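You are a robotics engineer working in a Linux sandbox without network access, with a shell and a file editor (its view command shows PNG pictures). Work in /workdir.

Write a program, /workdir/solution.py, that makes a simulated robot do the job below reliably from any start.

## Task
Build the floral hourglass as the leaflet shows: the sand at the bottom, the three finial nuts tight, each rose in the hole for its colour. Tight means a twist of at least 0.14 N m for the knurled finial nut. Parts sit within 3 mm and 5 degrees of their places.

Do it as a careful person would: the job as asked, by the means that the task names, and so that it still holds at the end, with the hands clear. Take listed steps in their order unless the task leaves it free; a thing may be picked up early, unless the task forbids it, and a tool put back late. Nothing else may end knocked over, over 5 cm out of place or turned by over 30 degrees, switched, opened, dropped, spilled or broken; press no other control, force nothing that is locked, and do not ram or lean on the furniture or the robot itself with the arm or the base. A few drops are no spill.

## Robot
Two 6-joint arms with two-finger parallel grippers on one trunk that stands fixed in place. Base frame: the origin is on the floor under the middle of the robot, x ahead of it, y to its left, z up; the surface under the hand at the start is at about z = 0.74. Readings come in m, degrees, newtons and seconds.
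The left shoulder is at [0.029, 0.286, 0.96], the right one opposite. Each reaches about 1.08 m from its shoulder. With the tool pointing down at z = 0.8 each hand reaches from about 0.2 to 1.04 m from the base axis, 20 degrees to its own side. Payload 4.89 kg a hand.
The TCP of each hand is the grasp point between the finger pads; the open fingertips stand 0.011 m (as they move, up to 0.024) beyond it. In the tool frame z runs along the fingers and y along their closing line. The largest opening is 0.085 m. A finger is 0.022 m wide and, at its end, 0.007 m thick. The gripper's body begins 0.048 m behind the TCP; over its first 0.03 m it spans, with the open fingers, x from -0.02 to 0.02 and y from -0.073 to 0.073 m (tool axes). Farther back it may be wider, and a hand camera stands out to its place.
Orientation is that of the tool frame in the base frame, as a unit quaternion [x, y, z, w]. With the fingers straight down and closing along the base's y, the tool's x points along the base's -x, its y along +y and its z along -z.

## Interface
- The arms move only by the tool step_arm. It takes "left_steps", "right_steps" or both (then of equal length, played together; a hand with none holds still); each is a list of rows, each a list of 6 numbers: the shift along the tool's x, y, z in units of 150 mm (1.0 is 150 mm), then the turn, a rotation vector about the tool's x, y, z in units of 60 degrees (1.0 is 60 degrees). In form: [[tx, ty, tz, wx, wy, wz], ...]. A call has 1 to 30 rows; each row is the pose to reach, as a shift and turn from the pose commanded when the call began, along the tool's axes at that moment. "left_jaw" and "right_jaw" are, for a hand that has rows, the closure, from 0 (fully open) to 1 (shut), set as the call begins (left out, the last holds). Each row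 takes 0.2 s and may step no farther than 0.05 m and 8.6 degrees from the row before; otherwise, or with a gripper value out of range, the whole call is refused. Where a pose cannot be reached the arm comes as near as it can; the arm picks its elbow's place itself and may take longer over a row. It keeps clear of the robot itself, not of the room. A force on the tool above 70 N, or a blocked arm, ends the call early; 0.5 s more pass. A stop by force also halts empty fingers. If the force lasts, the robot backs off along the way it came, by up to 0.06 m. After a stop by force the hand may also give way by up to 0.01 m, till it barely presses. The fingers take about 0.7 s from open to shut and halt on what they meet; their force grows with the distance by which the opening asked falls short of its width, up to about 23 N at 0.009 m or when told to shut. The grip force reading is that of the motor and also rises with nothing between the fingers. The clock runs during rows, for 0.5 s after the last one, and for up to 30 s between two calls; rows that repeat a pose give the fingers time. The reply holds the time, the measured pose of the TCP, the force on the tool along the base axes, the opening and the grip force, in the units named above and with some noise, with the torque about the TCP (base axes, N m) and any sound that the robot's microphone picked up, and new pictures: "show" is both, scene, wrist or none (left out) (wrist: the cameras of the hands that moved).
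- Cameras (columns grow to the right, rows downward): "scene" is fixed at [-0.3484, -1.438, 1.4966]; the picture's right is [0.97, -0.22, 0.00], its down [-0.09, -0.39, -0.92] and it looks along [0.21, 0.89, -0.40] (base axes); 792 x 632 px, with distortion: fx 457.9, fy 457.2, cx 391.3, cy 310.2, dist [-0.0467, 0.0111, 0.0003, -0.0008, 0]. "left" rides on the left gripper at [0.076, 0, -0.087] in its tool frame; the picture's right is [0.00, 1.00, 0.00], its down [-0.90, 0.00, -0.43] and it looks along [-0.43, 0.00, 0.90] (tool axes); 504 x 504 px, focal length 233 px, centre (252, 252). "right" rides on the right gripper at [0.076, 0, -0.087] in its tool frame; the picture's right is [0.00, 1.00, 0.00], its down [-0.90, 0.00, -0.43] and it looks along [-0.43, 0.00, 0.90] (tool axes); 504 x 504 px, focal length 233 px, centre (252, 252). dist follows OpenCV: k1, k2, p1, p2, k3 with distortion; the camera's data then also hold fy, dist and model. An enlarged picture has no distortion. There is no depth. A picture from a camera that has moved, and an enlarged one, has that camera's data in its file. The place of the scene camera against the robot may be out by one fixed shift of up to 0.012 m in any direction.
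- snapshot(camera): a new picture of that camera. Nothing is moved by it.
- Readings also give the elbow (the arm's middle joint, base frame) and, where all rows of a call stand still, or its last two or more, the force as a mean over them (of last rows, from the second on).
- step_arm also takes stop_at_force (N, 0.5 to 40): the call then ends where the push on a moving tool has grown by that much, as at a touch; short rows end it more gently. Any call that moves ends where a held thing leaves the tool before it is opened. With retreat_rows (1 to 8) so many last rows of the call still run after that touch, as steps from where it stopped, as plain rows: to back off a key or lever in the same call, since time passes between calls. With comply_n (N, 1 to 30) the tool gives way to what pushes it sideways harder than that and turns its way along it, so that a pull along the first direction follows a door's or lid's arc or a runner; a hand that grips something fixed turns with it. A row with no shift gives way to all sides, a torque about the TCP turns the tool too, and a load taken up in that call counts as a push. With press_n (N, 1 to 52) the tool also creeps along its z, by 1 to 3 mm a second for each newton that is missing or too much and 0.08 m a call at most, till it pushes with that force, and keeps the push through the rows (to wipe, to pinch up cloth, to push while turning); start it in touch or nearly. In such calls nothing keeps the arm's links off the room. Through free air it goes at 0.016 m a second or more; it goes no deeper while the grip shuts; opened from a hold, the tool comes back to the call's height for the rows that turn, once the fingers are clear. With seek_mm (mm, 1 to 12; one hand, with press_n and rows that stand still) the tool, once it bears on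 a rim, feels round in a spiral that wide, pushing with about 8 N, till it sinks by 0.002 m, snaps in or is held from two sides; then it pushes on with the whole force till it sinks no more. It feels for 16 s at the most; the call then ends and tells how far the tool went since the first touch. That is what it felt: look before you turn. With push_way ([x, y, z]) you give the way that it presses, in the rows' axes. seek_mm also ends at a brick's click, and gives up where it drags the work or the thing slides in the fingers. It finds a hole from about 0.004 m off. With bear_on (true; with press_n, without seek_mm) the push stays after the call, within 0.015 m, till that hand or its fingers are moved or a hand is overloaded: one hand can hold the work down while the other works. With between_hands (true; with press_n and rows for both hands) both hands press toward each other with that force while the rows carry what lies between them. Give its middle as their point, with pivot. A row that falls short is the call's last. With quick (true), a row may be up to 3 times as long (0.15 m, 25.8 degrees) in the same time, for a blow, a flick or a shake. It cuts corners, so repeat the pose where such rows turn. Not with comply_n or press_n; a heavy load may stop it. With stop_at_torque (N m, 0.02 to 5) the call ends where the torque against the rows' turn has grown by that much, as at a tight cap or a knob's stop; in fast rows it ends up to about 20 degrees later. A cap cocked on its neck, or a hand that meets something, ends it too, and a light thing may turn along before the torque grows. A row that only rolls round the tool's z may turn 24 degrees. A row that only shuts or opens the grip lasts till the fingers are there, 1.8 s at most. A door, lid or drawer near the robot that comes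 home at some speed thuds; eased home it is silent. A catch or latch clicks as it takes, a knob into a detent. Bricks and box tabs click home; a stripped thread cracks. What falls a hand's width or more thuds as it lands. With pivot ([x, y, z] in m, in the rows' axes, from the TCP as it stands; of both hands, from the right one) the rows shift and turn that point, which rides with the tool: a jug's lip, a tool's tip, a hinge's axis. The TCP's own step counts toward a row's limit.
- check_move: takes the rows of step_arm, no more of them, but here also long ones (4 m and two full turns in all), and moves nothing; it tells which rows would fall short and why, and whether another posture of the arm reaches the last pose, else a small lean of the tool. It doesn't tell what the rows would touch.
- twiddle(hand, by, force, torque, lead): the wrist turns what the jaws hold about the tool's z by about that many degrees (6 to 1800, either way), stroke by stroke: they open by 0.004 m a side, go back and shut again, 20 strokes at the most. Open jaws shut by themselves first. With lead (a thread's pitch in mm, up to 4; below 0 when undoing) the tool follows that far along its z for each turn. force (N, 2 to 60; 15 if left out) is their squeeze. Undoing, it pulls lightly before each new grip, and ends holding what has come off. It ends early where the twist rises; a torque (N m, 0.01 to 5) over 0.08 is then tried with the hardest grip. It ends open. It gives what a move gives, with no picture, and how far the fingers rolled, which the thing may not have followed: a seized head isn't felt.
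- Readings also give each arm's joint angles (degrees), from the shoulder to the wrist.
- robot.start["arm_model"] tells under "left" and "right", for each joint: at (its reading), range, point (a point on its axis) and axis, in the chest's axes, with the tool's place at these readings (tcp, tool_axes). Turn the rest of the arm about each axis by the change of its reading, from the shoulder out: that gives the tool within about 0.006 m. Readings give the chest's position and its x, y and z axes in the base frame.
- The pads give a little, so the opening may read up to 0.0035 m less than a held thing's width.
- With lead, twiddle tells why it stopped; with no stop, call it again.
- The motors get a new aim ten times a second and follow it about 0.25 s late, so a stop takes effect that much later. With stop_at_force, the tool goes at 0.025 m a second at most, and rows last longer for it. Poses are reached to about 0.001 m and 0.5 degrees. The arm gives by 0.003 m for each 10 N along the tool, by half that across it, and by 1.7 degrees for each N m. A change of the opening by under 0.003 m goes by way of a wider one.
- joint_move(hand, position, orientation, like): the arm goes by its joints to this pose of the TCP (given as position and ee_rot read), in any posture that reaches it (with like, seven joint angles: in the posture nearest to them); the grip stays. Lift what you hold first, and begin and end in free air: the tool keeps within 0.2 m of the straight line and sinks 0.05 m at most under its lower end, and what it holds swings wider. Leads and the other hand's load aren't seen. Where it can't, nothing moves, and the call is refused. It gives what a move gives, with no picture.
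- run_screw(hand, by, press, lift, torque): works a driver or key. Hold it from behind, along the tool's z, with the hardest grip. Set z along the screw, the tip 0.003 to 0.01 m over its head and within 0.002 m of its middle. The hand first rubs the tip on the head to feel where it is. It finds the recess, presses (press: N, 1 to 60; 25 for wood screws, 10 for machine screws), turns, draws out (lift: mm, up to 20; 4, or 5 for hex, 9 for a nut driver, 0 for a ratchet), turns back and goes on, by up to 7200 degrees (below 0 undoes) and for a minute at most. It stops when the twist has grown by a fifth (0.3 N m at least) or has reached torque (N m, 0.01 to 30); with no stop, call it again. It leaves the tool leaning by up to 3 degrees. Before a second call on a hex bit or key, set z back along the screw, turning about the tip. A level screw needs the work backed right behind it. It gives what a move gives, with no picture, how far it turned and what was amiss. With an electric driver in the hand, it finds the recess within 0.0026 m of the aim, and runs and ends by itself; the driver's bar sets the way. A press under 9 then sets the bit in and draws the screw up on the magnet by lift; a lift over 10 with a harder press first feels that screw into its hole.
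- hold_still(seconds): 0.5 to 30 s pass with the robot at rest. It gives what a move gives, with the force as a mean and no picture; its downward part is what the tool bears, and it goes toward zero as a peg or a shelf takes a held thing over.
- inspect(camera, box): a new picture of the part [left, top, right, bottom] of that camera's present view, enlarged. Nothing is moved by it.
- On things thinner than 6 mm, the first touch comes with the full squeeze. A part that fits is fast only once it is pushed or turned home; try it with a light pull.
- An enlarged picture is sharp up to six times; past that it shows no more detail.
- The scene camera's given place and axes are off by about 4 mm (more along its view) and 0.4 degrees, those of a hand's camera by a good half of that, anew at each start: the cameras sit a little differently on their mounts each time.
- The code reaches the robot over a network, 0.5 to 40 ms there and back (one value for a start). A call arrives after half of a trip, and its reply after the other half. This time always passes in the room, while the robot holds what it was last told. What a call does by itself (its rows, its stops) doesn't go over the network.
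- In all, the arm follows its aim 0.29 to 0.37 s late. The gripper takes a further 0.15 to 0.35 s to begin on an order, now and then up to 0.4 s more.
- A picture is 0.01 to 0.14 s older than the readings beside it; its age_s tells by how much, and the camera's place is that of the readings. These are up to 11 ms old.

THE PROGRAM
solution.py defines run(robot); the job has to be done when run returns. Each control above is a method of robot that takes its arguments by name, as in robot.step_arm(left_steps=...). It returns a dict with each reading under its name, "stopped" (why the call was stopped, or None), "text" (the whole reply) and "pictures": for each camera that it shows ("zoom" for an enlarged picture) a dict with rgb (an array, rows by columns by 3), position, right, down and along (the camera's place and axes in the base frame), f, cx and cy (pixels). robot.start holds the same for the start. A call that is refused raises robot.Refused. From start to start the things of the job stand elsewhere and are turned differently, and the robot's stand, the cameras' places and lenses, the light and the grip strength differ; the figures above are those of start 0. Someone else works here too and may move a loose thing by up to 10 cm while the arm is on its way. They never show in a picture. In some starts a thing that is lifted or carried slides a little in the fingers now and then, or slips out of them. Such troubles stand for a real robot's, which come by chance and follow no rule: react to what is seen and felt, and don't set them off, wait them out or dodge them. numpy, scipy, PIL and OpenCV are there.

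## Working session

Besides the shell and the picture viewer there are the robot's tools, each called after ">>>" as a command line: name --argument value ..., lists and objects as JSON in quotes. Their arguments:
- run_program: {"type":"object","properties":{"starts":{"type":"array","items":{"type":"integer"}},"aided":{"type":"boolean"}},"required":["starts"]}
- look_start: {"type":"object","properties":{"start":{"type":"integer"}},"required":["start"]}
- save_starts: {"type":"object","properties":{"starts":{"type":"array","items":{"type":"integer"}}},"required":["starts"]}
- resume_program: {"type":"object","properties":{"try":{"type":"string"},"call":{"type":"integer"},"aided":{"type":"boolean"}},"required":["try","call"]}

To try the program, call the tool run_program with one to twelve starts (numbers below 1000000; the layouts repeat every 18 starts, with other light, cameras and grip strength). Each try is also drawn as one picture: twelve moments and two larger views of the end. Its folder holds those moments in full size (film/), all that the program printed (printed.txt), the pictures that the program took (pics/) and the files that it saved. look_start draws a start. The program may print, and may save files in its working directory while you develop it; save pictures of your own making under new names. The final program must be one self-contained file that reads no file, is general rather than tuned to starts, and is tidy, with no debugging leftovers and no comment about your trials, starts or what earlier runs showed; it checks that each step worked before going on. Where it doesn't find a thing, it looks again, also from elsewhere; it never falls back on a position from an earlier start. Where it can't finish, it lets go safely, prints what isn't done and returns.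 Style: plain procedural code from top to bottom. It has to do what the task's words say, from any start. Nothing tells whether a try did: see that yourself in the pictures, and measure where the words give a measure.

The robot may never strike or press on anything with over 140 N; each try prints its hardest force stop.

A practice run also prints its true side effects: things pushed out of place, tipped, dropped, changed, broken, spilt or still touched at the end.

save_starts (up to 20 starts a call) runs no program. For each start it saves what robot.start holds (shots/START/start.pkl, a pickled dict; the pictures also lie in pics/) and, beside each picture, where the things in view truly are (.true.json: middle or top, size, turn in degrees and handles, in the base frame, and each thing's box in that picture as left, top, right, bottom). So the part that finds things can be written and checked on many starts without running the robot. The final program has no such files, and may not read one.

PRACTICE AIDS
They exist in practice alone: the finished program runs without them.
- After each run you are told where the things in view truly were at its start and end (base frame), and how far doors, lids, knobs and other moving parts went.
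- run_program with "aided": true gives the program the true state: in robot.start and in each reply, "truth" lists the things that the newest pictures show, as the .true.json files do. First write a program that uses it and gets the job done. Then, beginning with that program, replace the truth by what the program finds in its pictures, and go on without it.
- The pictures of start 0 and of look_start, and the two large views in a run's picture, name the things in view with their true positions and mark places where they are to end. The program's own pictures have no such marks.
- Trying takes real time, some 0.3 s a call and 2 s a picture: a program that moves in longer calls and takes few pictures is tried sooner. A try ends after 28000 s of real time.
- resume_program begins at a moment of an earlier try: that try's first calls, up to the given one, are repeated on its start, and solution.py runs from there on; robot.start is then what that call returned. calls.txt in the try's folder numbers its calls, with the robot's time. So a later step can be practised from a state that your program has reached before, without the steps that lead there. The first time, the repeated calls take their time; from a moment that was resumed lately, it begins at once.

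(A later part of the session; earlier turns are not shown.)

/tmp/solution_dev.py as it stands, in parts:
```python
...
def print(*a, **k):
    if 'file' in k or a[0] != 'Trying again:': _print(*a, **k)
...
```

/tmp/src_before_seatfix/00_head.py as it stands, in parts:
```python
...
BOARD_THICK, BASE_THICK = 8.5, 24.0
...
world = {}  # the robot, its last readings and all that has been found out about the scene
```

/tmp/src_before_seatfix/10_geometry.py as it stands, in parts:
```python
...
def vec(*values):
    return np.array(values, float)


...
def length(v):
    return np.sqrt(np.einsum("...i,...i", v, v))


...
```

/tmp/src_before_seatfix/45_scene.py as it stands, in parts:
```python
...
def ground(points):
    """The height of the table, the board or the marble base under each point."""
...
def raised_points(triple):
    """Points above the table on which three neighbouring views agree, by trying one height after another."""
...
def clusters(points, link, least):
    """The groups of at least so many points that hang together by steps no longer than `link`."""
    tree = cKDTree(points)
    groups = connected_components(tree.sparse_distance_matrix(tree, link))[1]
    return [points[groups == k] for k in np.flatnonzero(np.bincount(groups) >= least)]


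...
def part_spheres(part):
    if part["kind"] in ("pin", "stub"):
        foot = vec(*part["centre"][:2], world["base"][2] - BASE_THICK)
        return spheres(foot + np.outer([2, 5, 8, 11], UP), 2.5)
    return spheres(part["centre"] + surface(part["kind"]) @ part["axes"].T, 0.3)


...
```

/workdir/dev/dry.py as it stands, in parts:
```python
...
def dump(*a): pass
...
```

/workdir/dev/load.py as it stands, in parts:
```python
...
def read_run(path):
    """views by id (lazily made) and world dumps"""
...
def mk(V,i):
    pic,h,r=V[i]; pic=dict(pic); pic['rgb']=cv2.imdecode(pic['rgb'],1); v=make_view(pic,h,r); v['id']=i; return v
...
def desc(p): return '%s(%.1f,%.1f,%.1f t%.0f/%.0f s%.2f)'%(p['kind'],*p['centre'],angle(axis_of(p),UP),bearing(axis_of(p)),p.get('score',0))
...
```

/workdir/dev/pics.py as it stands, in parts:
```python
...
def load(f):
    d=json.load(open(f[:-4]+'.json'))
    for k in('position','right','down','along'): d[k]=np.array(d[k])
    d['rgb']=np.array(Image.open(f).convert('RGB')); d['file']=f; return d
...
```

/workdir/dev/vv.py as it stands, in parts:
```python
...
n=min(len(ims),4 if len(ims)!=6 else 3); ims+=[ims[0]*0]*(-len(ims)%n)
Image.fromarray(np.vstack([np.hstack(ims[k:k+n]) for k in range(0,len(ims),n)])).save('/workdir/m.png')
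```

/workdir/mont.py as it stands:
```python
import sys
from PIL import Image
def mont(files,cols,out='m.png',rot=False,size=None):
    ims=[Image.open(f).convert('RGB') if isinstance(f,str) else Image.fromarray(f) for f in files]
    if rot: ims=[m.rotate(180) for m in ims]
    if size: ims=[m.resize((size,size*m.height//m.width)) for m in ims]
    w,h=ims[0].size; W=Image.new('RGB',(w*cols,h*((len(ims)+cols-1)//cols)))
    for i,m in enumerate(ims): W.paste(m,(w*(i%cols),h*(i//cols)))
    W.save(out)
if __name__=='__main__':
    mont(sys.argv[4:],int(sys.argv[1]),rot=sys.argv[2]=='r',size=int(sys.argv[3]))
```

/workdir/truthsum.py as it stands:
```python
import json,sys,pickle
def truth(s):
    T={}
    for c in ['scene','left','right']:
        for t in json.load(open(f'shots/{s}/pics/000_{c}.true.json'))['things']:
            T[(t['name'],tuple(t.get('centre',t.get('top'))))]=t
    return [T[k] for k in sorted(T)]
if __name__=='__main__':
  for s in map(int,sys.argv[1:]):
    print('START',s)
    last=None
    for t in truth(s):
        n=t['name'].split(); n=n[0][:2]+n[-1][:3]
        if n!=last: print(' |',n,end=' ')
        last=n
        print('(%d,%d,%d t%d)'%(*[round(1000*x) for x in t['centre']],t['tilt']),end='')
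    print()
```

>>> run_program --starts '[79,81,85,92,98,101,102,104,105]'

```text
start 79: the program ran to its end; ended at 1280 s after 808 calls; force stops 0; side effects: none; picture: runs/025_start79/film.png
truly, at the start (base frame, m): sand glass middle [0.847, 0.011, 0.801], turned -175.0 degrees; brass top cup middle [0.783, -0.25, 0.764], turned -90.0 degrees; fluted pillar sleeve middle [0.515, 0.088, 0.762], turned 60.0 degrees; fluted pillar sleeve middle [0.694, 0.118, 0.771], turned 169.0 degrees; large pearl bead middle [0.699, 0.358, 0.757], turned -99.0 degrees; fluted pillar sleeve middle [0.627, 0.088, 0.771], turned 86.0 degrees; fluted pillar sleeve middle [0.872, 0.26, 0.746], turned 74.0 degrees; large pearl bead middle [0.536, 0.237, 0.748], turned 15.0 degrees; fluted pillar sleeve middle [0.628, 0.255, 0.771], turned -36.0 degrees; fluted pillar sleeve middle [0.646, 0.163, 0.771], turned 5.0 degrees; large pearl bead middle [0.55, 0.309, 0.757], turned -9.0 degrees; marble top plate middle [0.768, 0.265, 0.775], turned -90.0 degrees; pink silk rose head middle [0.642, -0.336, 0.76], turned -175.0 degrees; cream silk rose head middle [0.686, -0.445, 0.761], turned 80.0 degrees; pink silk rose head middle [0.579, -0.299, 0.773], turned -130.0 degrees; cream silk rose head middle [0.681, -0.508, 0.752], turned 115.0 degrees
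truly, at the end (base frame, m): sand glass middle [0.728, -0.05, 0.825], turned 126.0 degrees; fluted pillar sleeve middle [0.772, -0.05, 0.857], turned -104.0 degrees; fluted pillar sleeve middle [0.705, -0.012, 0.795], turned 172.0 degrees; large pearl bead middle [0.772, -0.051, 0.826], turned -27.0 degrees; fluted pillar sleeve middle [0.772, -0.05, 0.795], turned -99.0 degrees; fluted pillar sleeve middle [0.706, -0.088, 0.857], turned 84.0 degrees; large pearl bead middle [0.706, -0.089, 0.826], turned 75.0 degrees; fluted pillar sleeve middle [0.706, -0.012, 0.857], turned -94.0 degrees; fluted pillar sleeve middle [0.706, -0.089, 0.795], turned 79.0 degrees; large pearl bead middle [0.706, -0.012, 0.826], turned -58.0 degrees; marble top plate middle [0.728, -0.049, 0.894], turned -90.0 degrees; pink silk rose head middle [0.745, 0.056, 0.777], turned 15.0 degrees; cream silk rose head middle [0.746, -0.155, 0.777], turned 153.0 degrees; pink silk rose head middle [0.698, -0.135, 0.777], turned -60.0 degrees; cream silk rose head middle [0.697, 0.035, 0.777], turned -130.0 degrees; orange silk rose head middle [0.729, -0.05, 0.912], turned -166.0 degrees
Trying again: the fingers missed the nut
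Trying again: the nut is not where it was
The hourglass is built.

start 81: the program ran to its end; ended at 1382 s after 865 calls; force stops 0; side effects: none; picture: runs/025_start81/film.png
truly, at the start (base frame, m): sand glass middle [0.953, 0.09, 0.786], turned -53.0 degrees; brass top cup middle [0.833, -0.25, 0.764], turned -90.0 degrees; fluted pillar sleeve middle [0.603, 0.296, 0.771], turned -15.0 degrees; fluted pillar sleeve middle [0.625, 0.014, 0.771], turned 69.0 degrees; large pearl bead middle [0.712, 0.196, 0.757], turned -8.0 degrees; fluted pillar sleeve middle [0.684, 0.09, 0.771], turned -63.0 degrees; fluted pillar sleeve middle [0.628, 0.331, 0.771], turned -163.0 degrees; large pearl bead middle [0.733, 0.345, 0.757], turned 142.0 degrees; fluted pillar sleeve middle [0.595, 0.383, 0.762], turned 3.0 degrees; fluted pillar sleeve middle [0.609, 0.167, 0.771], turned -43.0 degrees; large pearl bead middle [0.684, -0.028, 0.757], turned 69.0 degrees; marble top plate middle [0.818, 0.265, 0.775], turned -90.0 degrees; pink silk rose head middle [0.909, -0.115, 0.752], turned 52.0 degrees; cream silk rose head middle [0.602, -0.058, 0.761], turned 0.0 degrees; pink silk rose head middle [0.893, -0.38, 0.757], turned -63.0 degrees; cream silk rose head middle [0.803, -0.481, 0.752], turned -126.0 degrees
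truly, at the end (base frame, m): sand glass middle [0.778, -0.052, 0.825], turned 159.0 degrees; fluted pillar sleeve middle [0.756, -0.089, 0.857], turned 76.0 degrees; fluted pillar sleeve middle [0.822, -0.051, 0.857], turned 71.0 degrees; large pearl bead middle [0.756, -0.089, 0.826], turned -15.0 degrees; fluted pillar sleeve middle [0.822, -0.051, 0.795], turned -84.0 degrees; fluted pillar sleeve middle [0.757, -0.013, 0.795], turned 161.0 degrees; large pearl bead middle [0.757, -0.013, 0.826], turned 148.0 degrees; fluted pillar sleeve middle [0.756, -0.088, 0.795], turned -53.0 degrees; fluted pillar sleeve middle [0.756, -0.013, 0.857], turned -102.0 degrees; large pearl bead middle [0.822, -0.051, 0.826], turned 33.0 degrees; marble top plate middle [0.778, -0.051, 0.894], turned -90.0 degrees; pink silk rose head middle [0.748, -0.137, 0.777], turned 150.0 degrees; cream silk rose head middle [0.797, -0.156, 0.777], turned 89.0 degrees; pink silk rose head middle [0.796, 0.055, 0.777], turned 75.0 degrees; cream silk rose head middle [0.748, 0.034, 0.777], turned -54.0 degrees; orange silk rose head middle [0.779, -0.051, 0.912], turned -128.0 degrees
Trying again: the fingers met something above the nut
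The hourglass is built.

start 85: the program ran to its end; ended at 417 s after 315 calls; force stops 0; side effects: none; picture: runs/025_start85/film.png
truly, at the start (base frame, m): sand glass middle [0.855, 0.016, 0.79], turned 72.0 degrees; brass top cup middle [0.733, -0.25, 0.764], turned -90.0 degrees; fluted pillar sleeve middle [0.487, 0.381, 0.762], turned -160.0 degrees; fluted pillar sleeve middle [0.566, 0.145, 0.771], turned 10.0 degrees; large pearl bead middle [0.618, 0.16, 0.757], turned -29.0 degrees; fluted pillar sleeve middle [0.528, 0.39, 0.762], turned -176.0 degrees; fluted pillar sleeve middle [0.805, 0.134, 0.762], turned -148.0 degrees; large pearl bead middle [0.505, -0.126, 0.757], turned 91.0 degrees; fluted pillar sleeve middle [0.632, 0.293, 0.771], turned 167.0 degrees; fluted pillar sleeve middle [0.469, 0.214, 0.762], turned 47.0 degrees; large pearl bead middle [0.812, -0.162, 0.748], turned 1.0 degrees; marble top plate middle [0.718, 0.265, 0.775], turned -90.0 degrees; pink silk rose head middle [0.649, -0.28, 0.76], turned 60.0 degrees; cream silk rose head middle [0.562, -0.465, 0.756], turned -24.0 degrees; pink silk rose head middle [0.802, -0.276, 0.756], turned 149.0 degrees; cream silk rose head middle [0.721, -0.445, 0.76], turned -15.0 degrees
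truly, at the end (base frame, m): sand glass middle [0.677, -0.05, 0.825], turned 16.0 degrees; brass top cup middle [0.677, -0.05, 0.875], turned -90.0 degrees; fluted pillar sleeve middle [0.487, 0.381, 0.762], turned -160.0 degrees; fluted pillar sleeve middle [0.655, -0.011, 0.795], turned -40.0 degrees; large pearl bead middle [0.722, -0.05, 0.826], turned -36.0 degrees; fluted pillar sleeve middle [0.656, -0.089, 0.795], turned 73.0 degrees; fluted pillar sleeve middle [0.805, 0.134, 0.762], turned -148.0 degrees; large pearl bead middle [0.655, -0.012, 0.826], turned 31.0 degrees; fluted pillar sleeve middle [0.632, 0.293, 0.771], turned 167.0 degrees; fluted pillar sleeve middle [0.722, -0.05, 0.795], turned 82.0 degrees; large pearl bead middle [0.812, -0.162, 0.748], turned 1.0 degrees; marble top plate middle [0.718, 0.265, 0.775], turned -90.0 degrees; pink silk rose head middle [0.649, -0.28, 0.76], turned 60.0 degrees; cream silk rose head middle [0.562, -0.465, 0.756], turned -24.0 degrees; pink silk rose head middle [0.802, -0.276, 0.756], turned 149.0 degrees; cream silk rose head middle [0.721, -0.445, 0.76], turned -15.0 degrees
Trying again: there is no way to take the bead
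Trying again: there is no way to take the bead
Trying again: there is no way to take the bead
Trying again: there is no way to take the bead
Trying again: there is no way to take the bead
Trying again: there is no way to take the bead
Giving up: cap
The hands are not parked: cap
Not fitted: bead, sleeve, sleeve, sleeve, plate, nut, nut, nut, pink rose, cream rose, cream rose, pink rose, orange rose

start 92: the program ran to its end; ended at 1252 s after 790 calls; force stops 0; side effects: none; picture: runs/025_start92/film.png
truly, at the start (base frame, m): sand glass middle [0.851, 0.033, 0.794], turned -155.0 degrees; brass top cup middle [0.733, -0.25, 0.764], turned -90.0 degrees; fluted pillar sleeve middle [0.7, 0.382, 0.762], turned -149.0 degrees; fluted pillar sleeve middle [0.643, 0.122, 0.771], turned -110.0 degrees; large pearl bead middle [0.462, 0.237, 0.748], turned -27.0 degrees; fluted pillar sleeve middle [0.539, 0.011, 0.771], turned -77.0 degrees; fluted pillar sleeve middle [0.626, 0.386, 0.762], turned -20.0 degrees; large pearl bead middle [0.485, 0.322, 0.748], turned 65.0 degrees; fluted pillar sleeve middle [0.483, 0.192, 0.762], turned 60.0 degrees; fluted pillar sleeve middle [0.712, 0.156, 0.771], turned -134.0 degrees; large pearl bead middle [0.547, -0.034, 0.757], turned 151.0 degrees; marble top plate middle [0.718, 0.265, 0.775], turned -90.0 degrees; pink silk rose head middle [0.742, -0.346, 0.76], turned -35.0 degrees; cream silk rose head middle [0.489, -0.086, 0.751], turned -102.0 degrees; pink silk rose head middle [0.465, -0.342, 0.75], turned -40.0 degrees; cream silk rose head middle [0.642, -0.471, 0.756], turned -134.0 degrees
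truly, at the end (base frame, m): sand glass middle [0.678, -0.05, 0.825], turned -147.0 degrees; fluted pillar sleeve middle [0.721, -0.05, 0.857], turned -89.0 degrees; fluted pillar sleeve middle [0.656, -0.012, 0.795], turned -139.0 degrees; large pearl bead middle [0.656, -0.012, 0.826], turned -68.0 degrees; fluted pillar sleeve middle [0.656, -0.088, 0.857], turned 162.0 degrees; fluted pillar sleeve middle [0.656, -0.089, 0.795], turned -84.0 degrees; large pearl bead middle [0.656, -0.088, 0.826], turned -45.0 degrees; fluted pillar sleeve middle [0.656, -0.012, 0.857], turned 13.0 degrees; fluted pillar sleeve middle [0.722, -0.051, 0.795], turned -133.0 degrees; large pearl bead middle [0.722, -0.05, 0.826], turned 176.0 degrees; marble top plate middle [0.678, -0.049, 0.894], turned -90.0 degrees; pink silk rose head middle [0.648, -0.135, 0.777], turned -58.0 degrees; cream silk rose head middle [0.696, -0.155, 0.777], turned -105.0 degrees; pink silk rose head middle [0.695, 0.055, 0.777], turned 115.0 degrees; cream silk rose head middle [0.648, 0.035, 0.777], turned -91.0 degrees; orange silk rose head middle [0.678, -0.05, 0.912], turned -162.0 degrees
The hourglass is built.

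start 98: the program ran to its end; ended at 1287 s after 818 calls; force stops 0; side effects: none; picture: runs/025_start98/film.png
truly, at the start (base frame, m): sand glass middle [0.543, 0.129, 0.801], turned 2.0 degrees; brass top cup middle [0.633, -0.25, 0.764], turned -90.0 degrees; fluted pillar sleeve middle [0.464, -0.003, 0.771], turned 32.0 degrees; fluted pillar sleeve middle [0.717, 0.182, 0.762], turned -46.0 degrees; large pearl bead middle [0.411, 0.122, 0.757], turned -157.0 degrees; fluted pillar sleeve middle [0.519, 0.271, 0.771], turned 2.0 degrees; fluted pillar sleeve middle [0.461, 0.299, 0.771], turned 81.0 degrees; large pearl bead middle [0.389, 0.378, 0.748], turned 38.0 degrees; fluted pillar sleeve middle [0.724, 0.228, 0.746], turned -103.0 degrees; fluted pillar sleeve middle [0.374, 0.102, 0.762], turned 35.0 degrees; large pearl bead middle [0.493, 0.195, 0.757], turned 156.0 degrees; marble top plate middle [0.618, 0.265, 0.775], turned -90.0 degrees; pink silk rose head middle [0.451, -0.101, 0.774], turned -162.0 degrees; cream silk rose head middle [0.719, -0.408, 0.756], turned 109.0 degrees; pink silk rose head middle [0.492, -0.297, 0.761], turned 105.0 degrees; cream silk rose head middle [0.388, -0.415, 0.751], turned 79.0 degrees
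truly, at the end (base frame, m): sand glass middle [0.578, -0.05, 0.825], turned -57.0 degrees; fluted pillar sleeve middle [0.622, -0.05, 0.795], turned 17.0 degrees; fluted pillar sleeve middle [0.555, -0.088, 0.795], turned -162.0 degrees; large pearl bead middle [0.555, -0.088, 0.826], turned 98.0 degrees; fluted pillar sleeve middle [0.556, -0.011, 0.857], turned -41.0 degrees; fluted pillar sleeve middle [0.622, -0.05, 0.857], turned 96.0 degrees; large pearl bead middle [0.556, -0.011, 0.826], turned 45.0 degrees; fluted pillar sleeve middle [0.556, -0.088, 0.857], turned 94.0 degrees; fluted pillar sleeve middle [0.555, -0.012, 0.795], turned 0.0 degrees; large pearl bead middle [0.622, -0.05, 0.826], turned 146.0 degrees; marble top plate middle [0.578, -0.049, 0.894], turned -90.0 degrees; pink silk rose head middle [0.548, -0.135, 0.777], turned -91.0 degrees; cream silk rose head middle [0.595, -0.154, 0.777], turned -178.0 degrees; pink silk rose head middle [0.595, 0.055, 0.777], turned -20.0 degrees; cream silk rose head middle [0.547, 0.036, 0.777], turned -29.0 degrees; orange silk rose head middle [0.578, -0.05, 0.912], turned -120.0 degrees
The hourglass is built.

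start 101: the program ran to its end; ended at 1283 s after 855 calls; force stops 0; side effects: none; picture: runs/025_start101/film.png
truly, at the start (base frame, m): sand glass middle [0.858, 0.059, 0.789], turned 135.0 degrees; brass top cup middle [0.733, -0.25, 0.764], turned -90.0 degrees; fluted pillar sleeve middle [0.669, 0.131, 0.771], turned 162.0 degrees; fluted pillar sleeve middle [0.601, 0.271, 0.771], turned -10.0 degrees; large pearl bead middle [0.793, 0.124, 0.757], turned -137.0 degrees; fluted pillar sleeve middle [0.479, 0.025, 0.762], turned -150.0 degrees; fluted pillar sleeve middle [0.463, 0.129, 0.762], turned 33.0 degrees; large pearl bead middle [0.51, 0.355, 0.757], turned -167.0 degrees; fluted pillar sleeve middle [0.629, 0.382, 0.762], turned -4.0 degrees; fluted pillar sleeve middle [0.737, 0.355, 0.771], turned -75.0 degrees; large pearl bead middle [0.62, 0.171, 0.757], turned -52.0 degrees; marble top plate middle [0.718, 0.265, 0.775], turned -90.0 degrees; pink silk rose head middle [0.644, -0.407, 0.761], turned -47.0 degrees; cream silk rose head middle [0.629, -0.494, 0.752], turned -44.0 degrees; pink silk rose head middle [0.786, -0.434, 0.773], turned -45.0 degrees; cream silk rose head middle [0.635, -0.265, 0.761], turned -70.0 degrees
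truly, at the end (base frame, m): sand glass middle [0.678, -0.049, 0.825], turned 153.0 degrees; fluted pillar sleeve middle [0.656, -0.012, 0.795], turned 82.0 degrees; fluted pillar sleeve middle [0.656, -0.013, 0.857], turned -69.0 degrees; large pearl bead middle [0.656, -0.012, 0.826], turned 147.0 degrees; fluted pillar sleeve middle [0.722, -0.05, 0.857], turned -134.0 degrees; fluted pillar sleeve middle [0.722, -0.05, 0.795], turned 13.0 degrees; large pearl bead middle [0.656, -0.089, 0.826], turned 105.0 degrees; fluted pillar sleeve middle [0.656, -0.088, 0.795], turned -44.0 degrees; fluted pillar sleeve middle [0.656, -0.088, 0.857], turned -136.0 degrees; large pearl bead middle [0.722, -0.051, 0.826], turned -51.0 degrees; marble top plate middle [0.677, -0.05, 0.894], turned -90.0 degrees; pink silk rose head middle [0.695, 0.055, 0.777], turned 36.0 degrees; cream silk rose head middle [0.697, -0.156, 0.777], turned -44.0 degrees; pink silk rose head middle [0.648, -0.134, 0.777], turned 2.0 degrees; cream silk rose head middle [0.649, 0.035, 0.777], turned 53.0 degrees; orange silk rose head middle [0.678, -0.05, 0.912], turned -167.0 degrees
The hourglass is built.

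start 102: the program ran to its end; ended at 1149 s after 770 calls; force stops 0; side effects: none; picture: runs/025_start102/film.png
truly, at the start (base frame, m): sand glass middle [0.708, 0.157, 0.801], turned -167.0 degrees; brass top cup middle [0.733, -0.25, 0.764], turned -90.0 degrees; fluted pillar sleeve middle [0.602, 0.403, 0.762], turned 164.0 degrees; fluted pillar sleeve middle [0.603, 0.126, 0.771], turned 30.0 degrees; large pearl bead middle [0.789, 0.147, 0.757], turned -103.0 degrees; fluted pillar sleeve middle [0.469, 0.289, 0.762], turned 87.0 degrees; fluted pillar sleeve middle [0.52, -0.04, 0.771], turned 49.0 degrees; large pearl bead middle [0.483, 0.214, 0.748], turned 99.0 degrees; fluted pillar sleeve middle [0.673, 0.377, 0.762], turned -154.0 degrees; fluted pillar sleeve middle [0.641, 0.145, 0.771], turned 147.0 degrees; large pearl bead middle [0.599, 0.314, 0.757], turned -169.0 degrees; marble top plate middle [0.718, 0.265, 0.775], turned -90.0 degrees; pink silk rose head middle [0.532, -0.21, 0.76], turned -19.0 degrees; cream silk rose head middle [0.779, -0.392, 0.76], turned 117.0 degrees; pink silk rose head middle [0.691, -0.387, 0.76], turned 71.0 degrees; cream silk rose head middle [0.82, -0.135, 0.751], turned -162.0 degrees
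truly, at the end (base frame, m): sand glass middle [0.677, -0.049, 0.825], turned 133.0 degrees; fluted pillar sleeve middle [0.721, -0.05, 0.795], turned -139.0 degrees; fluted pillar sleeve middle [0.656, -0.088, 0.795], turned 66.0 degrees; large pearl bead middle [0.655, -0.012, 0.826], turned -179.0 degrees; fluted pillar sleeve middle [0.721, -0.05, 0.857], turned 102.0 degrees; fluted pillar sleeve middle [0.656, -0.012, 0.857], turned -8.0 degrees; large pearl bead middle [0.655, -0.088, 0.826], turned 165.0 degrees; fluted pillar sleeve middle [0.655, -0.087, 0.857], turned 144.0 degrees; fluted pillar sleeve middle [0.656, -0.011, 0.795], turned 111.0 degrees; large pearl bead middle [0.722, -0.05, 0.826], turned 176.0 degrees; marble top plate middle [0.677, -0.049, 0.894], turned -90.0 degrees; pink silk rose head middle [0.695, 0.056, 0.777], turned -120.0 degrees; cream silk rose head middle [0.695, -0.155, 0.777], turned -48.0 degrees; pink silk rose head middle [0.647, -0.135, 0.777], turned 30.0 degrees; cream silk rose head middle [0.648, 0.036, 0.777], turned -180.0 degrees; orange silk rose head middle [0.678, -0.049, 0.912], turned -62.0 degrees
The hourglass is built.

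start 104: the program ran to its end; ended at 1184 s after 773 calls; force stops 0; side effects: none; picture: runs/025_start104/film.png
truly, at the start (base frame, m): sand glass middle [0.733, 0.15, 0.801], turned -90.0 degrees; brass top cup middle [0.733, -0.25, 0.764], turned -90.0 degrees; fluted pillar sleeve middle [0.59, 0.036, 0.771], turned 136.0 degrees; fluted pillar sleeve middle [0.618, 0.378, 0.762], turned 1.0 degrees; large pearl bead middle [0.824, 0.063, 0.748], turned -57.0 degrees; fluted pillar sleeve middle [0.576, 0.348, 0.771], turned 22.0 degrees; fluted pillar sleeve middle [0.529, 0.308, 0.771], turned 81.0 degrees; large pearl bead middle [0.474, 0.311, 0.748], turned 131.0 degrees; fluted pillar sleeve middle [0.486, 0.22, 0.762], turned 77.0 degrees; fluted pillar sleeve middle [0.513, 0.277, 0.771], turned -10.0 degrees; large pearl bead middle [0.595, 0.217, 0.757], turned -84.0 degrees; marble top plate middle [0.718, 0.265, 0.775], turned -90.0 degrees; pink silk rose head middle [0.782, -0.153, 0.76], turned -2.0 degrees; cream silk rose head middle [0.649, -0.296, 0.76], turned 146.0 degrees; pink silk rose head middle [0.592, -0.456, 0.757], turned 30.0 degrees; cream silk rose head middle [0.811, -0.386, 0.751], turned -87.0 degrees
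truly, at the end (base frame, m): sand glass middle [0.679, -0.05, 0.825], turned -90.0 degrees; fluted pillar sleeve middle [0.723, -0.05, 0.795], turned 137.0 degrees; fluted pillar sleeve middle [0.656, -0.012, 0.795], turned 14.0 degrees; large pearl bead middle [0.722, -0.05, 0.826], turned -60.0 degrees; fluted pillar sleeve middle [0.656, -0.089, 0.857], turned -87.0 degrees; fluted pillar sleeve middle [0.656, -0.088, 0.795], turned 119.0 degrees; large pearl bead middle [0.656, -0.088, 0.826], turned -151.0 degrees; fluted pillar sleeve middle [0.721, -0.05, 0.857], turned 92.0 degrees; fluted pillar sleeve middle [0.656, -0.012, 0.857], turned -70.0 degrees; large pearl bead middle [0.656, -0.012, 0.826], turned -137.0 degrees; marble top plate middle [0.679, -0.05, 0.894], turned -90.0 degrees; pink silk rose head middle [0.696, 0.055, 0.777], turned 61.0 degrees; cream silk rose head middle [0.649, 0.035, 0.777], turned -33.0 degrees; pink silk rose head middle [0.648, -0.135, 0.777], turned -75.0 degrees; cream silk rose head middle [0.696, -0.156, 0.777], turned 14.0 degrees; orange silk rose head middle [0.678, -0.051, 0.912], turned -166.0 degrees
The hourglass is built.

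start 105: the program ran to its end; ended at 1126 s after 731 calls; force stops 0; side effects: none; picture: runs/025_start105/film.png
truly, at the start (base frame, m): sand glass middle [0.783, 0.154, 0.801], turned -23.0 degrees; brass top cup middle [0.733, -0.25, 0.764], turned -90.0 degrees; fluted pillar sleeve middle [0.468, 0.251, 0.762], turned -1.0 degrees; fluted pillar sleeve middle [0.469, 0.11, 0.762], turned 123.0 degrees; large pearl bead middle [0.466, -0.087, 0.748], turned 143.0 degrees; fluted pillar sleeve middle [0.596, 0.12, 0.771], turned -54.0 degrees; fluted pillar sleeve middle [0.525, 0.259, 0.771], turned 76.0 degrees; large pearl bead middle [0.474, 0.17, 0.748], turned -23.0 degrees; fluted pillar sleeve middle [0.678, 0.356, 0.771], turned -80.0 degrees; fluted pillar sleeve middle [0.607, 0.419, 0.762], turned 59.0 degrees; large pearl bead middle [0.712, 0.137, 0.757], turned 16.0 degrees; marble top plate middle [0.718, 0.265, 0.775], turned -90.0 degrees; pink silk rose head middle [0.663, -0.495, 0.751], turned -107.0 degrees; cream silk rose head middle [0.626, -0.436, 0.773], turned -39.0 degrees; pink silk rose head middle [0.811, -0.199, 0.751], turned -54.0 degrees; cream silk rose head middle [0.808, -0.387, 0.752], turned -135.0 degrees
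truly, at the end (base frame, m): sand glass middle [0.679, -0.05, 0.825], turned -23.0 degrees; fluted pillar sleeve middle [0.721, -0.05, 0.857], turned 14.0 degrees; fluted pillar sleeve middle [0.656, -0.089, 0.795], turned 21.0 degrees; large pearl bead middle [0.656, -0.012, 0.826], turned 82.0 degrees; fluted pillar sleeve middle [0.656, -0.012, 0.795], turned -129.0 degrees; fluted pillar sleeve middle [0.656, -0.013, 0.857], turned 16.0 degrees; large pearl bead middle [0.656, -0.088, 0.826], turned -149.0 degrees; fluted pillar sleeve middle [0.656, -0.089, 0.857], turned -141.0 degrees; fluted pillar sleeve middle [0.722, -0.05, 0.795], turned 101.0 degrees; large pearl bead middle [0.722, -0.05, 0.826], turned 15.0 degrees; marble top plate middle [0.678, -0.051, 0.894], turned -90.0 degrees; pink silk rose head middle [0.696, 0.054, 0.777], turned -44.0 degrees; cream silk rose head middle [0.696, -0.155, 0.777], turned -29.0 degrees; pink silk rose head middle [0.648, -0.136, 0.777], turned -120.0 degrees; cream silk rose head middle [0.647, 0.034, 0.777], turned -62.0 degrees; orange silk rose head middle [0.678, -0.051, 0.912], turned 142.0 degrees
The hourglass is built.
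```

```bash
cd /workdir; grep -v "^ *[0-9.]* *\(\.\|v\|e\) " runs/025_start85/log.txt | grep -n "bead\|board\|ASIDE\|plan\|NO" | cut -c1-220 | tail -22; echo; grep -v "^ *[0-9.]* *\(\.\|v\|e\) " runs/024_start85/log.txt | grep -A1 "look bead" | cut -c1-220; grep -h "above" runs/025_*/log.txt | cut -c1-200
```

```text
124: 257.2   plan left -0.72 ((0, 0, 0), 12.0, 0.1, -0.6) lean 0.07 direct
137: 293.5 STEP bead [721.9 -49.9 825.8] rss 370
140: 299.9   look bead(618.1,160.6,756.6 t0/-161 s0.92) -> bead(618.0,160.0,756.4 t0/-152 s0.93) -0.43 [88, 89]
141: 299.9   plan left -1.16 ((0, 0, 0), 6.2, 0.0, -0.6) lean 0.02 direct
143: 302.3   last look bead(618.0,160.0,756.6 t0/-155 s0.93) 0.94 90
154: 328.3 STEP bead [656.  -11.8 825.8] rss 370
158: 335.7   look bead(504.9,-125.6,756.6 t0/10 s0.93) -> bead(505.1,-125.9,756.8 t0/-38 s0.92) -0.06 [98, 99]
159: 335.7   plan right -1.38 ((0, 0, 0), 4.9, 0.0, -0.7) lean 0.01 direct
161: 337.5   last look bead(505.1,-125.9,756.9 t0/-96 s0.88) 0.85 100
179: 375.7 STEP bead [655.9 -88.  825.8] rss 370
182: 380.7   look bead(812.7,-161.1,747.2 t0/173 s0.92) -> bead(812.4,-161.7,747.4 t0/-169 s0.94) -0.94 [111, 112]
183: 380.7 SETBACK there is no way to take the bead
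186: 386.8   look bead(812.4,-161.7,747.9 t0/-169 s0.94) -> bead(812.2,-161.6,747.8 t0/-165 s0.94) -0.5 [113, 114]
187: 386.8 SETBACK there is no way to take the bead
190: 392.8   look bead(812.2,-161.6,748.1 t0/-165 s0.94) -> bead(812.3,-161.5,747.3 t0/-164 s0.94) -1.06 [115, 116]
191: 392.8 SETBACK there is no way to take the bead
194: 398.7   look bead(812.3,-161.5,747.8 t0/-164 s0.94) -> bead(812.6,-161.5,747.6 t0/-173 s0.92) -0.74 [117, 118]
195: 398.7 SETBACK there is no way to take the bead
198: 404.7   look bead(812.6,-161.5,748.0 t0/-173 s0.92) -> bead(812.3,-161.6,747.7 t0/-179 s0.93) -0.67 [119, 120]
199: 404.7 SETBACK there is no way to take the bead
202: 410.6   look bead(812.3,-161.6,748.0 t0/-179 s0.93) -> bead(812.5,-161.4,747.6 t0/177 s0.94) -0.72 [121, 122]
203: 410.6 SETBACK there is no way to take the bead

 300.3   look bead(618.5,160.9,755.4 t0/-110 s0.91) -> bead(618.1,160.1,756.4 t0/-107 s0.93) -0.59 [88, 89]
 300.3   plan left -1.17 ((0, 0, 0), 6.1, 0.0, -0.6) lean 0.04 direct
--
 302.1   last look bead(618.1,160.0,756.6 t0/-135 s0.91) 0.92 90
 308.0   gripped 20.5 20.6 [ 1.5 -0.6  0.3]
--
 355.8   look bead(812.7,-161.1,747.5 t0/48 s0.86) -> bead(812.4,-161.4,747.3 t0/-69 s0.93) -1.16 [103, 104]
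 355.8   plan right -1.42 ((0, 0, 0), 4.8, 0.0, -0.7) lean 0.01 direct
--
 357.9   last look bead(812.4,-161.4,747.8 t0/75 s0.92) 0.93 105
 363.8   gripped 20.0 20.6 [0.7 0.6 1.3]
--
 405.6   look bead(505.0,-125.9,756.4 t0/28 s0.90) -> bead(504.9,-126.0,757.4 t0/33 s0.93) 0.41 [116, 117]
 405.6   plan right -1.35 ((0, 0, 0), 5.1, 0.0, -0.6) lean 0.0 direct
--
 408.2   last look bead(504.9,-125.9,757.5 t0/-107 s0.88) 0.85 118
 414.1   gripped 19.9 20.6 [ 0.5 -1.4 -1.6]
1158.1   above cream(747.3,-155.4,777.5 t1/156 s0.79) ['cream(752.3,-169.4,783.1 t53/111 s0.45)']
 871.4 SETBACK the fingers met something above the nut
1260.1   above cream(797.3,-157.3,779.3 t1/-108 s0.72) ['cream(806.8,-168.7,783.0 t54/131 s0.51)']
```

```bash
cd /workdir && export OMP_NUM_THREADS=1 OPENBLAS_NUM_THREADS=1 && cat > /tmp/a.py <<'E'
exec(open('/workdir/dev/load.py').read())
for r in ('025_start85','024_start85'):
    V,W=read_run(r)
    w=[x for x in W if x[0]=='step'][7]
    world.clear(); world.update(w[1]); world['reply']=w[2]
    c=vec(812.4,-161.6,747.8)
    print(r,'board',world['board'].ravel(),world['base'])
    print([desc(p) for p in world['parts'] if length(p['centre']-c)<90])
    F=world['fixed']; near=F[length(F[:,:2]-c[:2])<75]; near=near[near[:,3]>0]
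    print(len(near)); print(near[np.argsort(length(near[:,:2]-c[:2]))][:14])
    T=F[(F[:,3]==5)]
    for t in clusters(T[:,:3],50,5): print('thing',len(t),t.min(0),t.max(0))
E
python3 /tmp/a.py
```

```text
025_start85 board [-180.  -409.5  120.   411. ] [677.95 -49.9  772.42]
['bead(812.7,-161.1,747.2 t0/173 s0.92)']
102
[[ 821.17 -159.41  782.88    5.  ]
 [ 820.57 -168.1   782.88    5.  ]
 [ 820.57 -168.1   752.88    5.  ]
 [ 820.57 -168.1   767.88    5.  ]
 [ 821.78 -150.71  767.88    5.  ]
 [ 821.78 -150.71  752.88    5.  ]
 [ 821.78 -150.71  782.88    5.  ]
 [ 819.96 -176.79  782.88    5.  ]
 [ 822.39 -142.02  782.88    5.  ]
 [ 822.39 -142.02  752.88    5.  ]
 [ 822.39 -142.02  767.88    5.  ]
 [ 819.35 -185.49  767.88    5.  ]
 [ 819.35 -185.49  752.88    5.  ]
 [ 819.35 -185.49  782.88    5.  ]]
thing 2001 [ 823.69 -715.72  740.23] [1118.45 -422.41  855.27]
thing 3593 [ 816.31 -240.64  740.23] [1008.5   205.7   945.83]
024_start85 board [-180.  -409.5  120.   411. ] [678.06 -49.86 772.59]
[]
79
[[ 863.74 -163.16  764.12    5.  ]
 [ 863.44 -171.88  777.17    5.  ]
 [ 864.05 -154.45  764.12    5.  ]
 [ 863.13 -180.59  777.17    5.  ]
 [ 864.35 -145.73  764.12    5.  ]
 [ 866.95 -164.07  764.12    5.  ]
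 [ 867.05 -170.59  777.17    5.  ]
 [ 867.05 -170.59  762.17    5.  ]
 [ 868.31 -166.75  749.12    5.  ]
 [ 868.31 -166.75  764.12    5.  ]
 [ 862.83 -189.31  764.12    5.  ]
 [ 864.66 -137.02  764.12    5.  ]
 [ 870.91 -163.51  764.12    5.  ]
 [ 871.88 -171.    764.95    5.  ]]
thing 1980 [ 821.2  -716.88  740.75] [1116.25 -422.14  862.28]
thing 3560 [ 859.39 -238.9   740.1 ] [999.22 204.7  945.45]
```

```bash
cd /workdir && export OMP_NUM_THREADS=1 OPENBLAS_NUM_THREADS=1 && grep -n "      v " runs/025_start85/log.txt | head -30 | awk '{printf "%s%s ",$4,$5}'; cat > /tmp/b.py <<'E'
exec(open('/workdir/dev/load.py').read())
ims=[]
for r in ('025_start85','024_start85'):
    V,W=read_run(r)
    w=W[0]; world.clear(); world.update(w[1]); world['reply']=w[2]
    tr=[[mk(V,i) for i in (21,23,25)],[mk(V,i) for i in (22,24,26)]]
    pts=np.vstack([raised_points(t) for t in tr])
    im=np.full((500,620,3),255,np.uint8)
    def put(P,c,rad=0):
        for p in P:
            u,v=int(310-p[1]),int(1150-p[0])
            if 0<=u<620 and 0<=v<500: cv2.circle(im,(u,v),rad,c if c else (int(np.clip((p[2]-740)*1.3,0,255)),0,int(np.clip(255-(p[2]-740)*1.3,0,255))),-1)
    put(world['fixed'],(180,220,180),2)
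    put(pts,None)
    for p in world['parts']: put([p['centre']],(0,0,0),4)
    print([desc(p) for p in world['parts'] if p['centre'][0]>780])
    ims+=[im]
ims.append(cv2.resize(tr[1][1]['rgb'][:400],(620,500)))
cv2.imwrite('/workdir/m.png',np.hstack(ims)[...,::-1])
E
python3 /tmp/b.py
```

```text
1l 2r 3l 4r 5l 6r 7l 8r 9l 10r 11l 12r 13l 14r 15l 16r 17l 18r 19l 20r 21l 22r 23l 24r 25l 26r 27l 28l 29l 30l ['pink(802.1,-275.7,755.2 t75/16 s0.93)', 'bead(812.7,-161.1,747.2 t0/173 s0.92)', 'glass(855.3,16.6,789.8 t51/-0 s0.92)', 'sleeve(805.2,134.5,761.5 t0/-156 s0.88)']
['pink(802.3,-275.7,755.2 t75/16 s0.92)', 'glass(855.9,16.4,789.0 t52/-1 s0.90)', 'sleeve(805.6,134.7,761.3 t0/177 s0.88)', 'bead(812.7,-161.1,747.5 t0/48 s0.86)']
```

View /workdir/m.png

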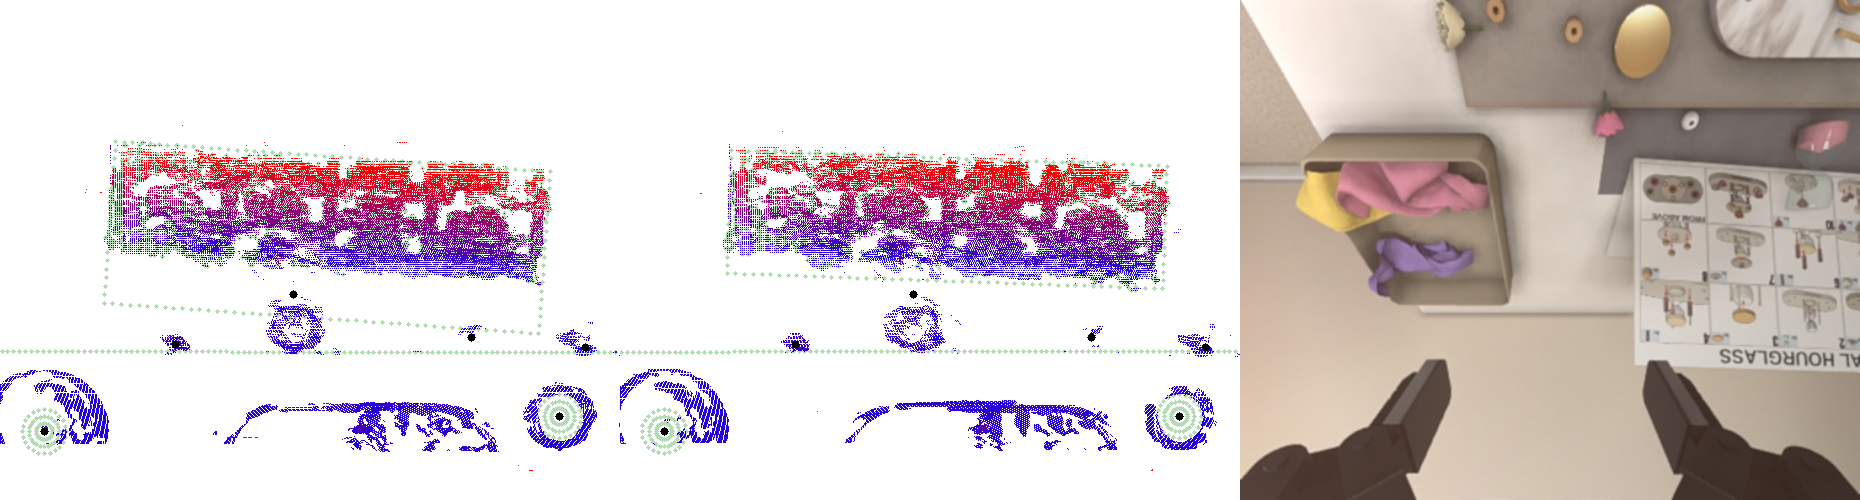

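```bash
cd /workdir && export OMP_NUM_THREADS=1 OPENBLAS_NUM_THREADS=1 && cat > dev/rawpts.py <<'E'
"""cache the raised points of all logged surveys"""
exec(open('/workdir/dev/load.py').read())
import os
out={}
for r in sys.argv[2:]:
    r=os.path.basename(r); V={}
    f=open(f'/workdir/runs/{r}/views.pkl','rb')
    while True:
        x=pickle.load(f)
        if x[0]=='world': break
        V[x[1]]=x[2:]
    world.clear(); world.update(x[2]); world['reply']=x[3]
    full=[i for i in sorted(V) if abs(V[i][0]['f']-233)<8]
    ids=[i for i in full if i>18][:6]
    tr=[[mk(V,i) for i in ids[k::2]] for k in (0,1)]
    out[r]=(x[2],[raised_points(t) for t in tr])
pickle.dump(out,open(sys.argv[1],'wb'))
E
ls runs/02[0-5]_*/views.pkl | wc -l
(python3 dev/rawpts.py /tmp/raw1.pkl runs/020_* runs/021_* runs/022_start{8,9} &  python3 dev/rawpts.py /tmp/raw2.pkl runs/024_* runs/025_* runs/022_start{10,13,17}; wait)
cat > /tmp/c.py <<'E'
exec(open('/workdir/dev/load.py').read())
D={**pickle.load(open('/tmp/raw1.pkl','rb')),**pickle.load(open('/tmp/raw2.pkl','rb'))}
w,P=D['025_start85']; world.clear(); world.update(w)
points=np.vstack(P)
points = points[ground(points) < world["base"][2] - BASE_THICK - 1]
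known = np.vstack([part_spheres(part) for part in world["parts"]] + [np.zeros((1, 4))])
points = points[cKDTree(known[:, :3]).query(points)[0] > 14]
points = points[cKDTree(points).query_ball_point(points, 7, return_length=True) >= 10]
cells, index = np.unique(np.round(points / 9).astype(int), axis=0, return_inverse=True)
points = np.column_stack([ndimage.mean(points[:, k], index.ravel(), range(len(cells))) for k in range(3)])
print(points[:1]); print([(len(c),c.min(0)) for c in clusters(points,22,1)])
E
python3 /tmp/c.py
```

```text
43
[[ 831.31 -662.18  816.58]]
[(735, array([ 823.69, -715.72,  763.6 ])), (8, array([ 831.19, -656.89,  763.6 ])), (2, array([ 826.16, -556.78,  763.6 ])), (63, array([ 826.49, -484.39,  763.6 ])), (6, array([830.94,  12.27, 774.49])), (2154, array([ 865.45, -240.64,  763.6 ])), (16, array([1002.56, -439.56,  816.58])), (35, array([1092.54, -671.42,  800.47])), (28, array([1091.94, -448.12,  770.23])), (15, array([1239.58,  579.06,  768.08]))]
```

```bash
cd /workdir && for r in 79 81; do grep -v "^ *[0-9.]* *\(v\|e\) " runs/025_start$r/log.txt | grep -B9 -A7 "SETBACK the fingers" | cut -c1-200; echo; done; grep -v "^ *[0-9.]* *\(\.\|v\|e\) " runs/025_start79/log.txt | grep "nut(" | cut -c1-150;  grep -v "^ *[0-9.]* *\(\.\|v\|e\) " runs/025_start81/log.txt | grep "nut(" | cut -c1-150
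```

```text
 815.6   plan right -2.75 ((0, 1, 0), 8.1, 0.8, -1.5) lean 0.04 direct
 815.6     route 4 20 -13.12
 819.0       . 528 r 4 {'right_jaw': 0.56} [ 554.3 -132.5  833.9] F [0.3, 0.1, 0.8] Tz -0.01 gap 38.4 j7 1.5 
 819.0   last look nut(553.2,-132.2,759.6 t0/44 s0.79) 0.7 182
 820.2       . 530 r 2 {} [ 553.3 -132.3  825.5] F [-0.9, -0.4, 0.0] Tz -0.01 gap 38.4 j7 1.6 
 823.9       . 531 r 15 {'stop_at_force': 5} [ 553.7 -132.2  778.6] F [0.2, -0.9, 0.3] Tz 0.0 gap 38.4 j7 1.6 
 825.4       . 532 r 1 {'right_jaw': 1.0} [ 553.7 -132.2  778.6] F [-0.2, 0.1, 0.3] Tz -0.02 gap 0.2 j7 1.6 
 825.4   gripped 0.2 21.8 [ 0.5  0.  -0.1]
 826.9       . 533 r 1 {'right_jaw': 0.56} [ 553.8 -132.2  778.6] F [-0.9, 0.3, 0.0] Tz -0.02 gap 38.0 j7 1.6 
 826.9 SETBACK the fingers missed the nut
 828.4       . 534 r 4 {} [ 553.5 -133.1  833.5] F [-0.4, 0.3, 0.2] Tz -0.01 gap 38.0 j7 1.5 
 828.4     route 4 20 -13.51
 829.9       . 535 r 4 {'right_jaw': 0.0} [ 603.4 -202.8  846.2] F [-0.1, 0.0, -0.7] Tz -0.03 gap 84.6 j7 8.5 
 829.9     route 4 20 -0.2
 831.6       . 537 r 5 {'right_jaw': 0.0} [603.1 -62.1 845.5] F [0.8, -0.3, 0.6] Tz -0.03 gap 84.6 j7 21.5 
 831.6   look nut(553.2,-132.1,759.5 t0/55 s0.88) -> nut(554.4,-132.2,759.8 t0/56 s0.00) 0.34 [183, 184]
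 831.6 SETBACK the nut is not where it was

 857.8     route 4 20 -0.55
 859.5       . 547 r 5 {'right_jaw': 0.0} [ 621.3 -195.9  834.9] F [0.6, 0.4, -0.5] Tz -0.01 gap 85.1 j7 9.1 
 859.5   look nut(571.1,-127.6,748.5 t123/-145 s0.74) -> nut(570.7,-127.0,749.2 t119/-147 s0.77) -1.24 [179, 180]
 859.5   plan right -16.31 ((-104, 0, 0), 4.2, 0.2, -15.3) lean 15.2 {'centre': array([ 718. , -280.1,  759.7]), 'tilt': 90, 'entry': 0, 'release': 3, 'cost': 15}
 859.5     route 4 20 -11.14
 868.4       . 549 r 7 {'right_jaw': 0.56} [ 568.2 -127.6  825.7] F [0.6, 0.8, 0.1] Tz 0.01 gap 38.2 j7 -17.4 
 868.4   last look nut(570.6,-126.9,749.5 t119/-147 s0.85) 0.86 181
 869.6       . 551 r 2 {} [ 567.9 -128.9  816.7] F [-0.2, 0.1, 0.2] Tz 0.01 gap 38.2 j7 -17.5 
 871.4       . 552 r 15 {'stop_at_force': 5} [ 568.  -128.6  795.5] F [0.1, -0.6, 1.0] Tz 0.02 gap 38.2 j7 -17.6 stopped in row 6 (right hand): the force on the tool changed by as much as was asked; t
 871.4 SETBACK the fingers met something above the nut
 872.9       . 553 r 4 {} [ 567.5 -129.9  850.7] F [0.0, -0.5, 0.3] Tz 0.0 gap 38.2 j7 -17.6 
 872.9 SEARCH 0
 872.9     route 4 20 -154.1
 875.0       . 554 r 7 {'right_jaw': 0.0} [ 643.3 -282.4 1005.6] F [0.6, 1.0, 0.4] Tz -0.02 gap 85.2 j7 -69.7 
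 877.9       . 555 l 11 {} [ 653.    31.4 1094.9] F [0.4, 0.5, -0.6] Tz -0.02 gap 85.4 j7 22.3 
 877.9       . 555 r 11 {} [ 654.7 -479.1 1096.4] F [0.4, 1.1, 0.7] Tz 0.0 gap 85.2 j7 -18.5 
 880.0       . 558 l 6 {} [ 654.   203.7 1095.3] F [0.4, -0.1, 0.8] Tz 0.0 gap 85.4 j7 7.6 

  53.8   found nut(579.6,-181.4,759.3 t0/112 s0.79)
  53.8   found nut(553.6,-132.4,759.5 t0/-174 s0.77)
  53.8   found nut(690.6,-287.4,760.1 t0/-168 s0.74)
 570.2   look nut(690.6,-287.4,760.1 t0/-168 s0.74) -> nut(690.2,-287.4,759.4 t0/26 s0.91) -0.08 [160, 161]
 573.0   last look nut(690.2,-287.4,759.5 t0/-150 s0.81) 0.72 162
 694.5   look nut(579.6,-181.4,759.3 t0/112 s0.79) -> nut(579.2,-181.3,759.3 t0/66 s0.89) -0.16 [170, 171]
 696.7   last look nut(579.1,-181.2,759.3 t0/-106 s0.81) 0.74 172
 815.6   look nut(553.6,-132.4,759.5 t0/-174 s0.77) -> nut(553.2,-132.1,759.6 t0/55 s0.88) 0.16 [180, 181]
 819.0   last look nut(553.2,-132.2,759.6 t0/44 s0.79) 0.7 182
 831.6   look nut(553.2,-132.1,759.5 t0/55 s0.88) -> nut(554.4,-132.2,759.8 t0/56 s0.00) 0.34 [183, 184]
 853.6   found nut(602.6,-206.3,759.1 t0/47 s0.76)
 870.8   look nut(602.6,-206.3,759.1 t0/47 s0.76) -> nut(602.4,-206.6,759.1 t0/120 s0.87) -0.4 [203, 204]
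 875.1   last look nut(602.2,-206.4,759.7 t0/-138 s0.78) 0.78 205
  54.0   found nut(683.6,-105.1,760.1 t0/-70 s0.76)
  54.0   found nut(571.1,-127.6,748.5 t123/-145 s0.74)
  54.0   found nut(568.7,-201.1,752.0 t0/-54 s0.52)
 583.3   look nut(683.6,-105.1,760.1 t0/-70 s0.76) -> nut(683.1,-104.4,760.1 t0/36 s0.86) 0.27 [156, 157]
 590.6   last look nut(682.9,-104.4,760.2 t0/157 s0.90) 0.92 158
 612.1   look nut(717.0,-279.0,760.0 t0/-33 s0.90) -> nut(717.2,-279.2,759.8 t0/38 s0.91) -0.03 [159, 160]
 614.4   last look nut(717.2,-279.1,759.9 t0/24 s0.91) 0.92 161
 737.9   look nut(568.7,-201.1,752.0 t0/-54 s0.52) -> nut(568.0,-199.6,750.7 t0/47 s0.90) -0.67 [169, 170]
 740.2   last look nut(568.0,-199.6,750.7 t0/35 s0.91) 0.92 171
 859.5   look nut(571.1,-127.6,748.5 t123/-145 s0.74) -> nut(570.7,-127.0,749.2 t119/-147 s0.77) -1.24 [179, 180]
 868.4   last look nut(570.6,-126.9,749.5 t119/-147 s0.85) 0.86 181
 893.7   found nut(572.4,-126.6,752.0 t0/-39 s0.59)
 909.5   look nut(572.4,-126.6,752.0 t0/-39 s0.59) -> nut(570.8,-127.0,748.9 t119/-147 s0.77) -1.54 [200, 201]
 920.8   last look nut(570.7,-127.1,749.0 t119/-146 s0.81) 0.81 202
 944.1   look nut(717.8,-280.3,758.5 t90/-153 s0.81) -> nut(718.2,-280.4,759.0 t86/-155 s0.81) -1.17 [203, 204]
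 950.0   last look nut(718.0,-280.2,759.0 t86/-155 s0.83) 0.82 205
 974.0   look nut(717.9,-280.3,760.3 t0/-82 s0.83) -> nut(718.3,-281.0,759.6 t0/42 s0.91) -0.23 [206, 207]
 976.5   last look nut(718.3,-281.0,759.6 t0/45 s0.91) 0.92 208
```

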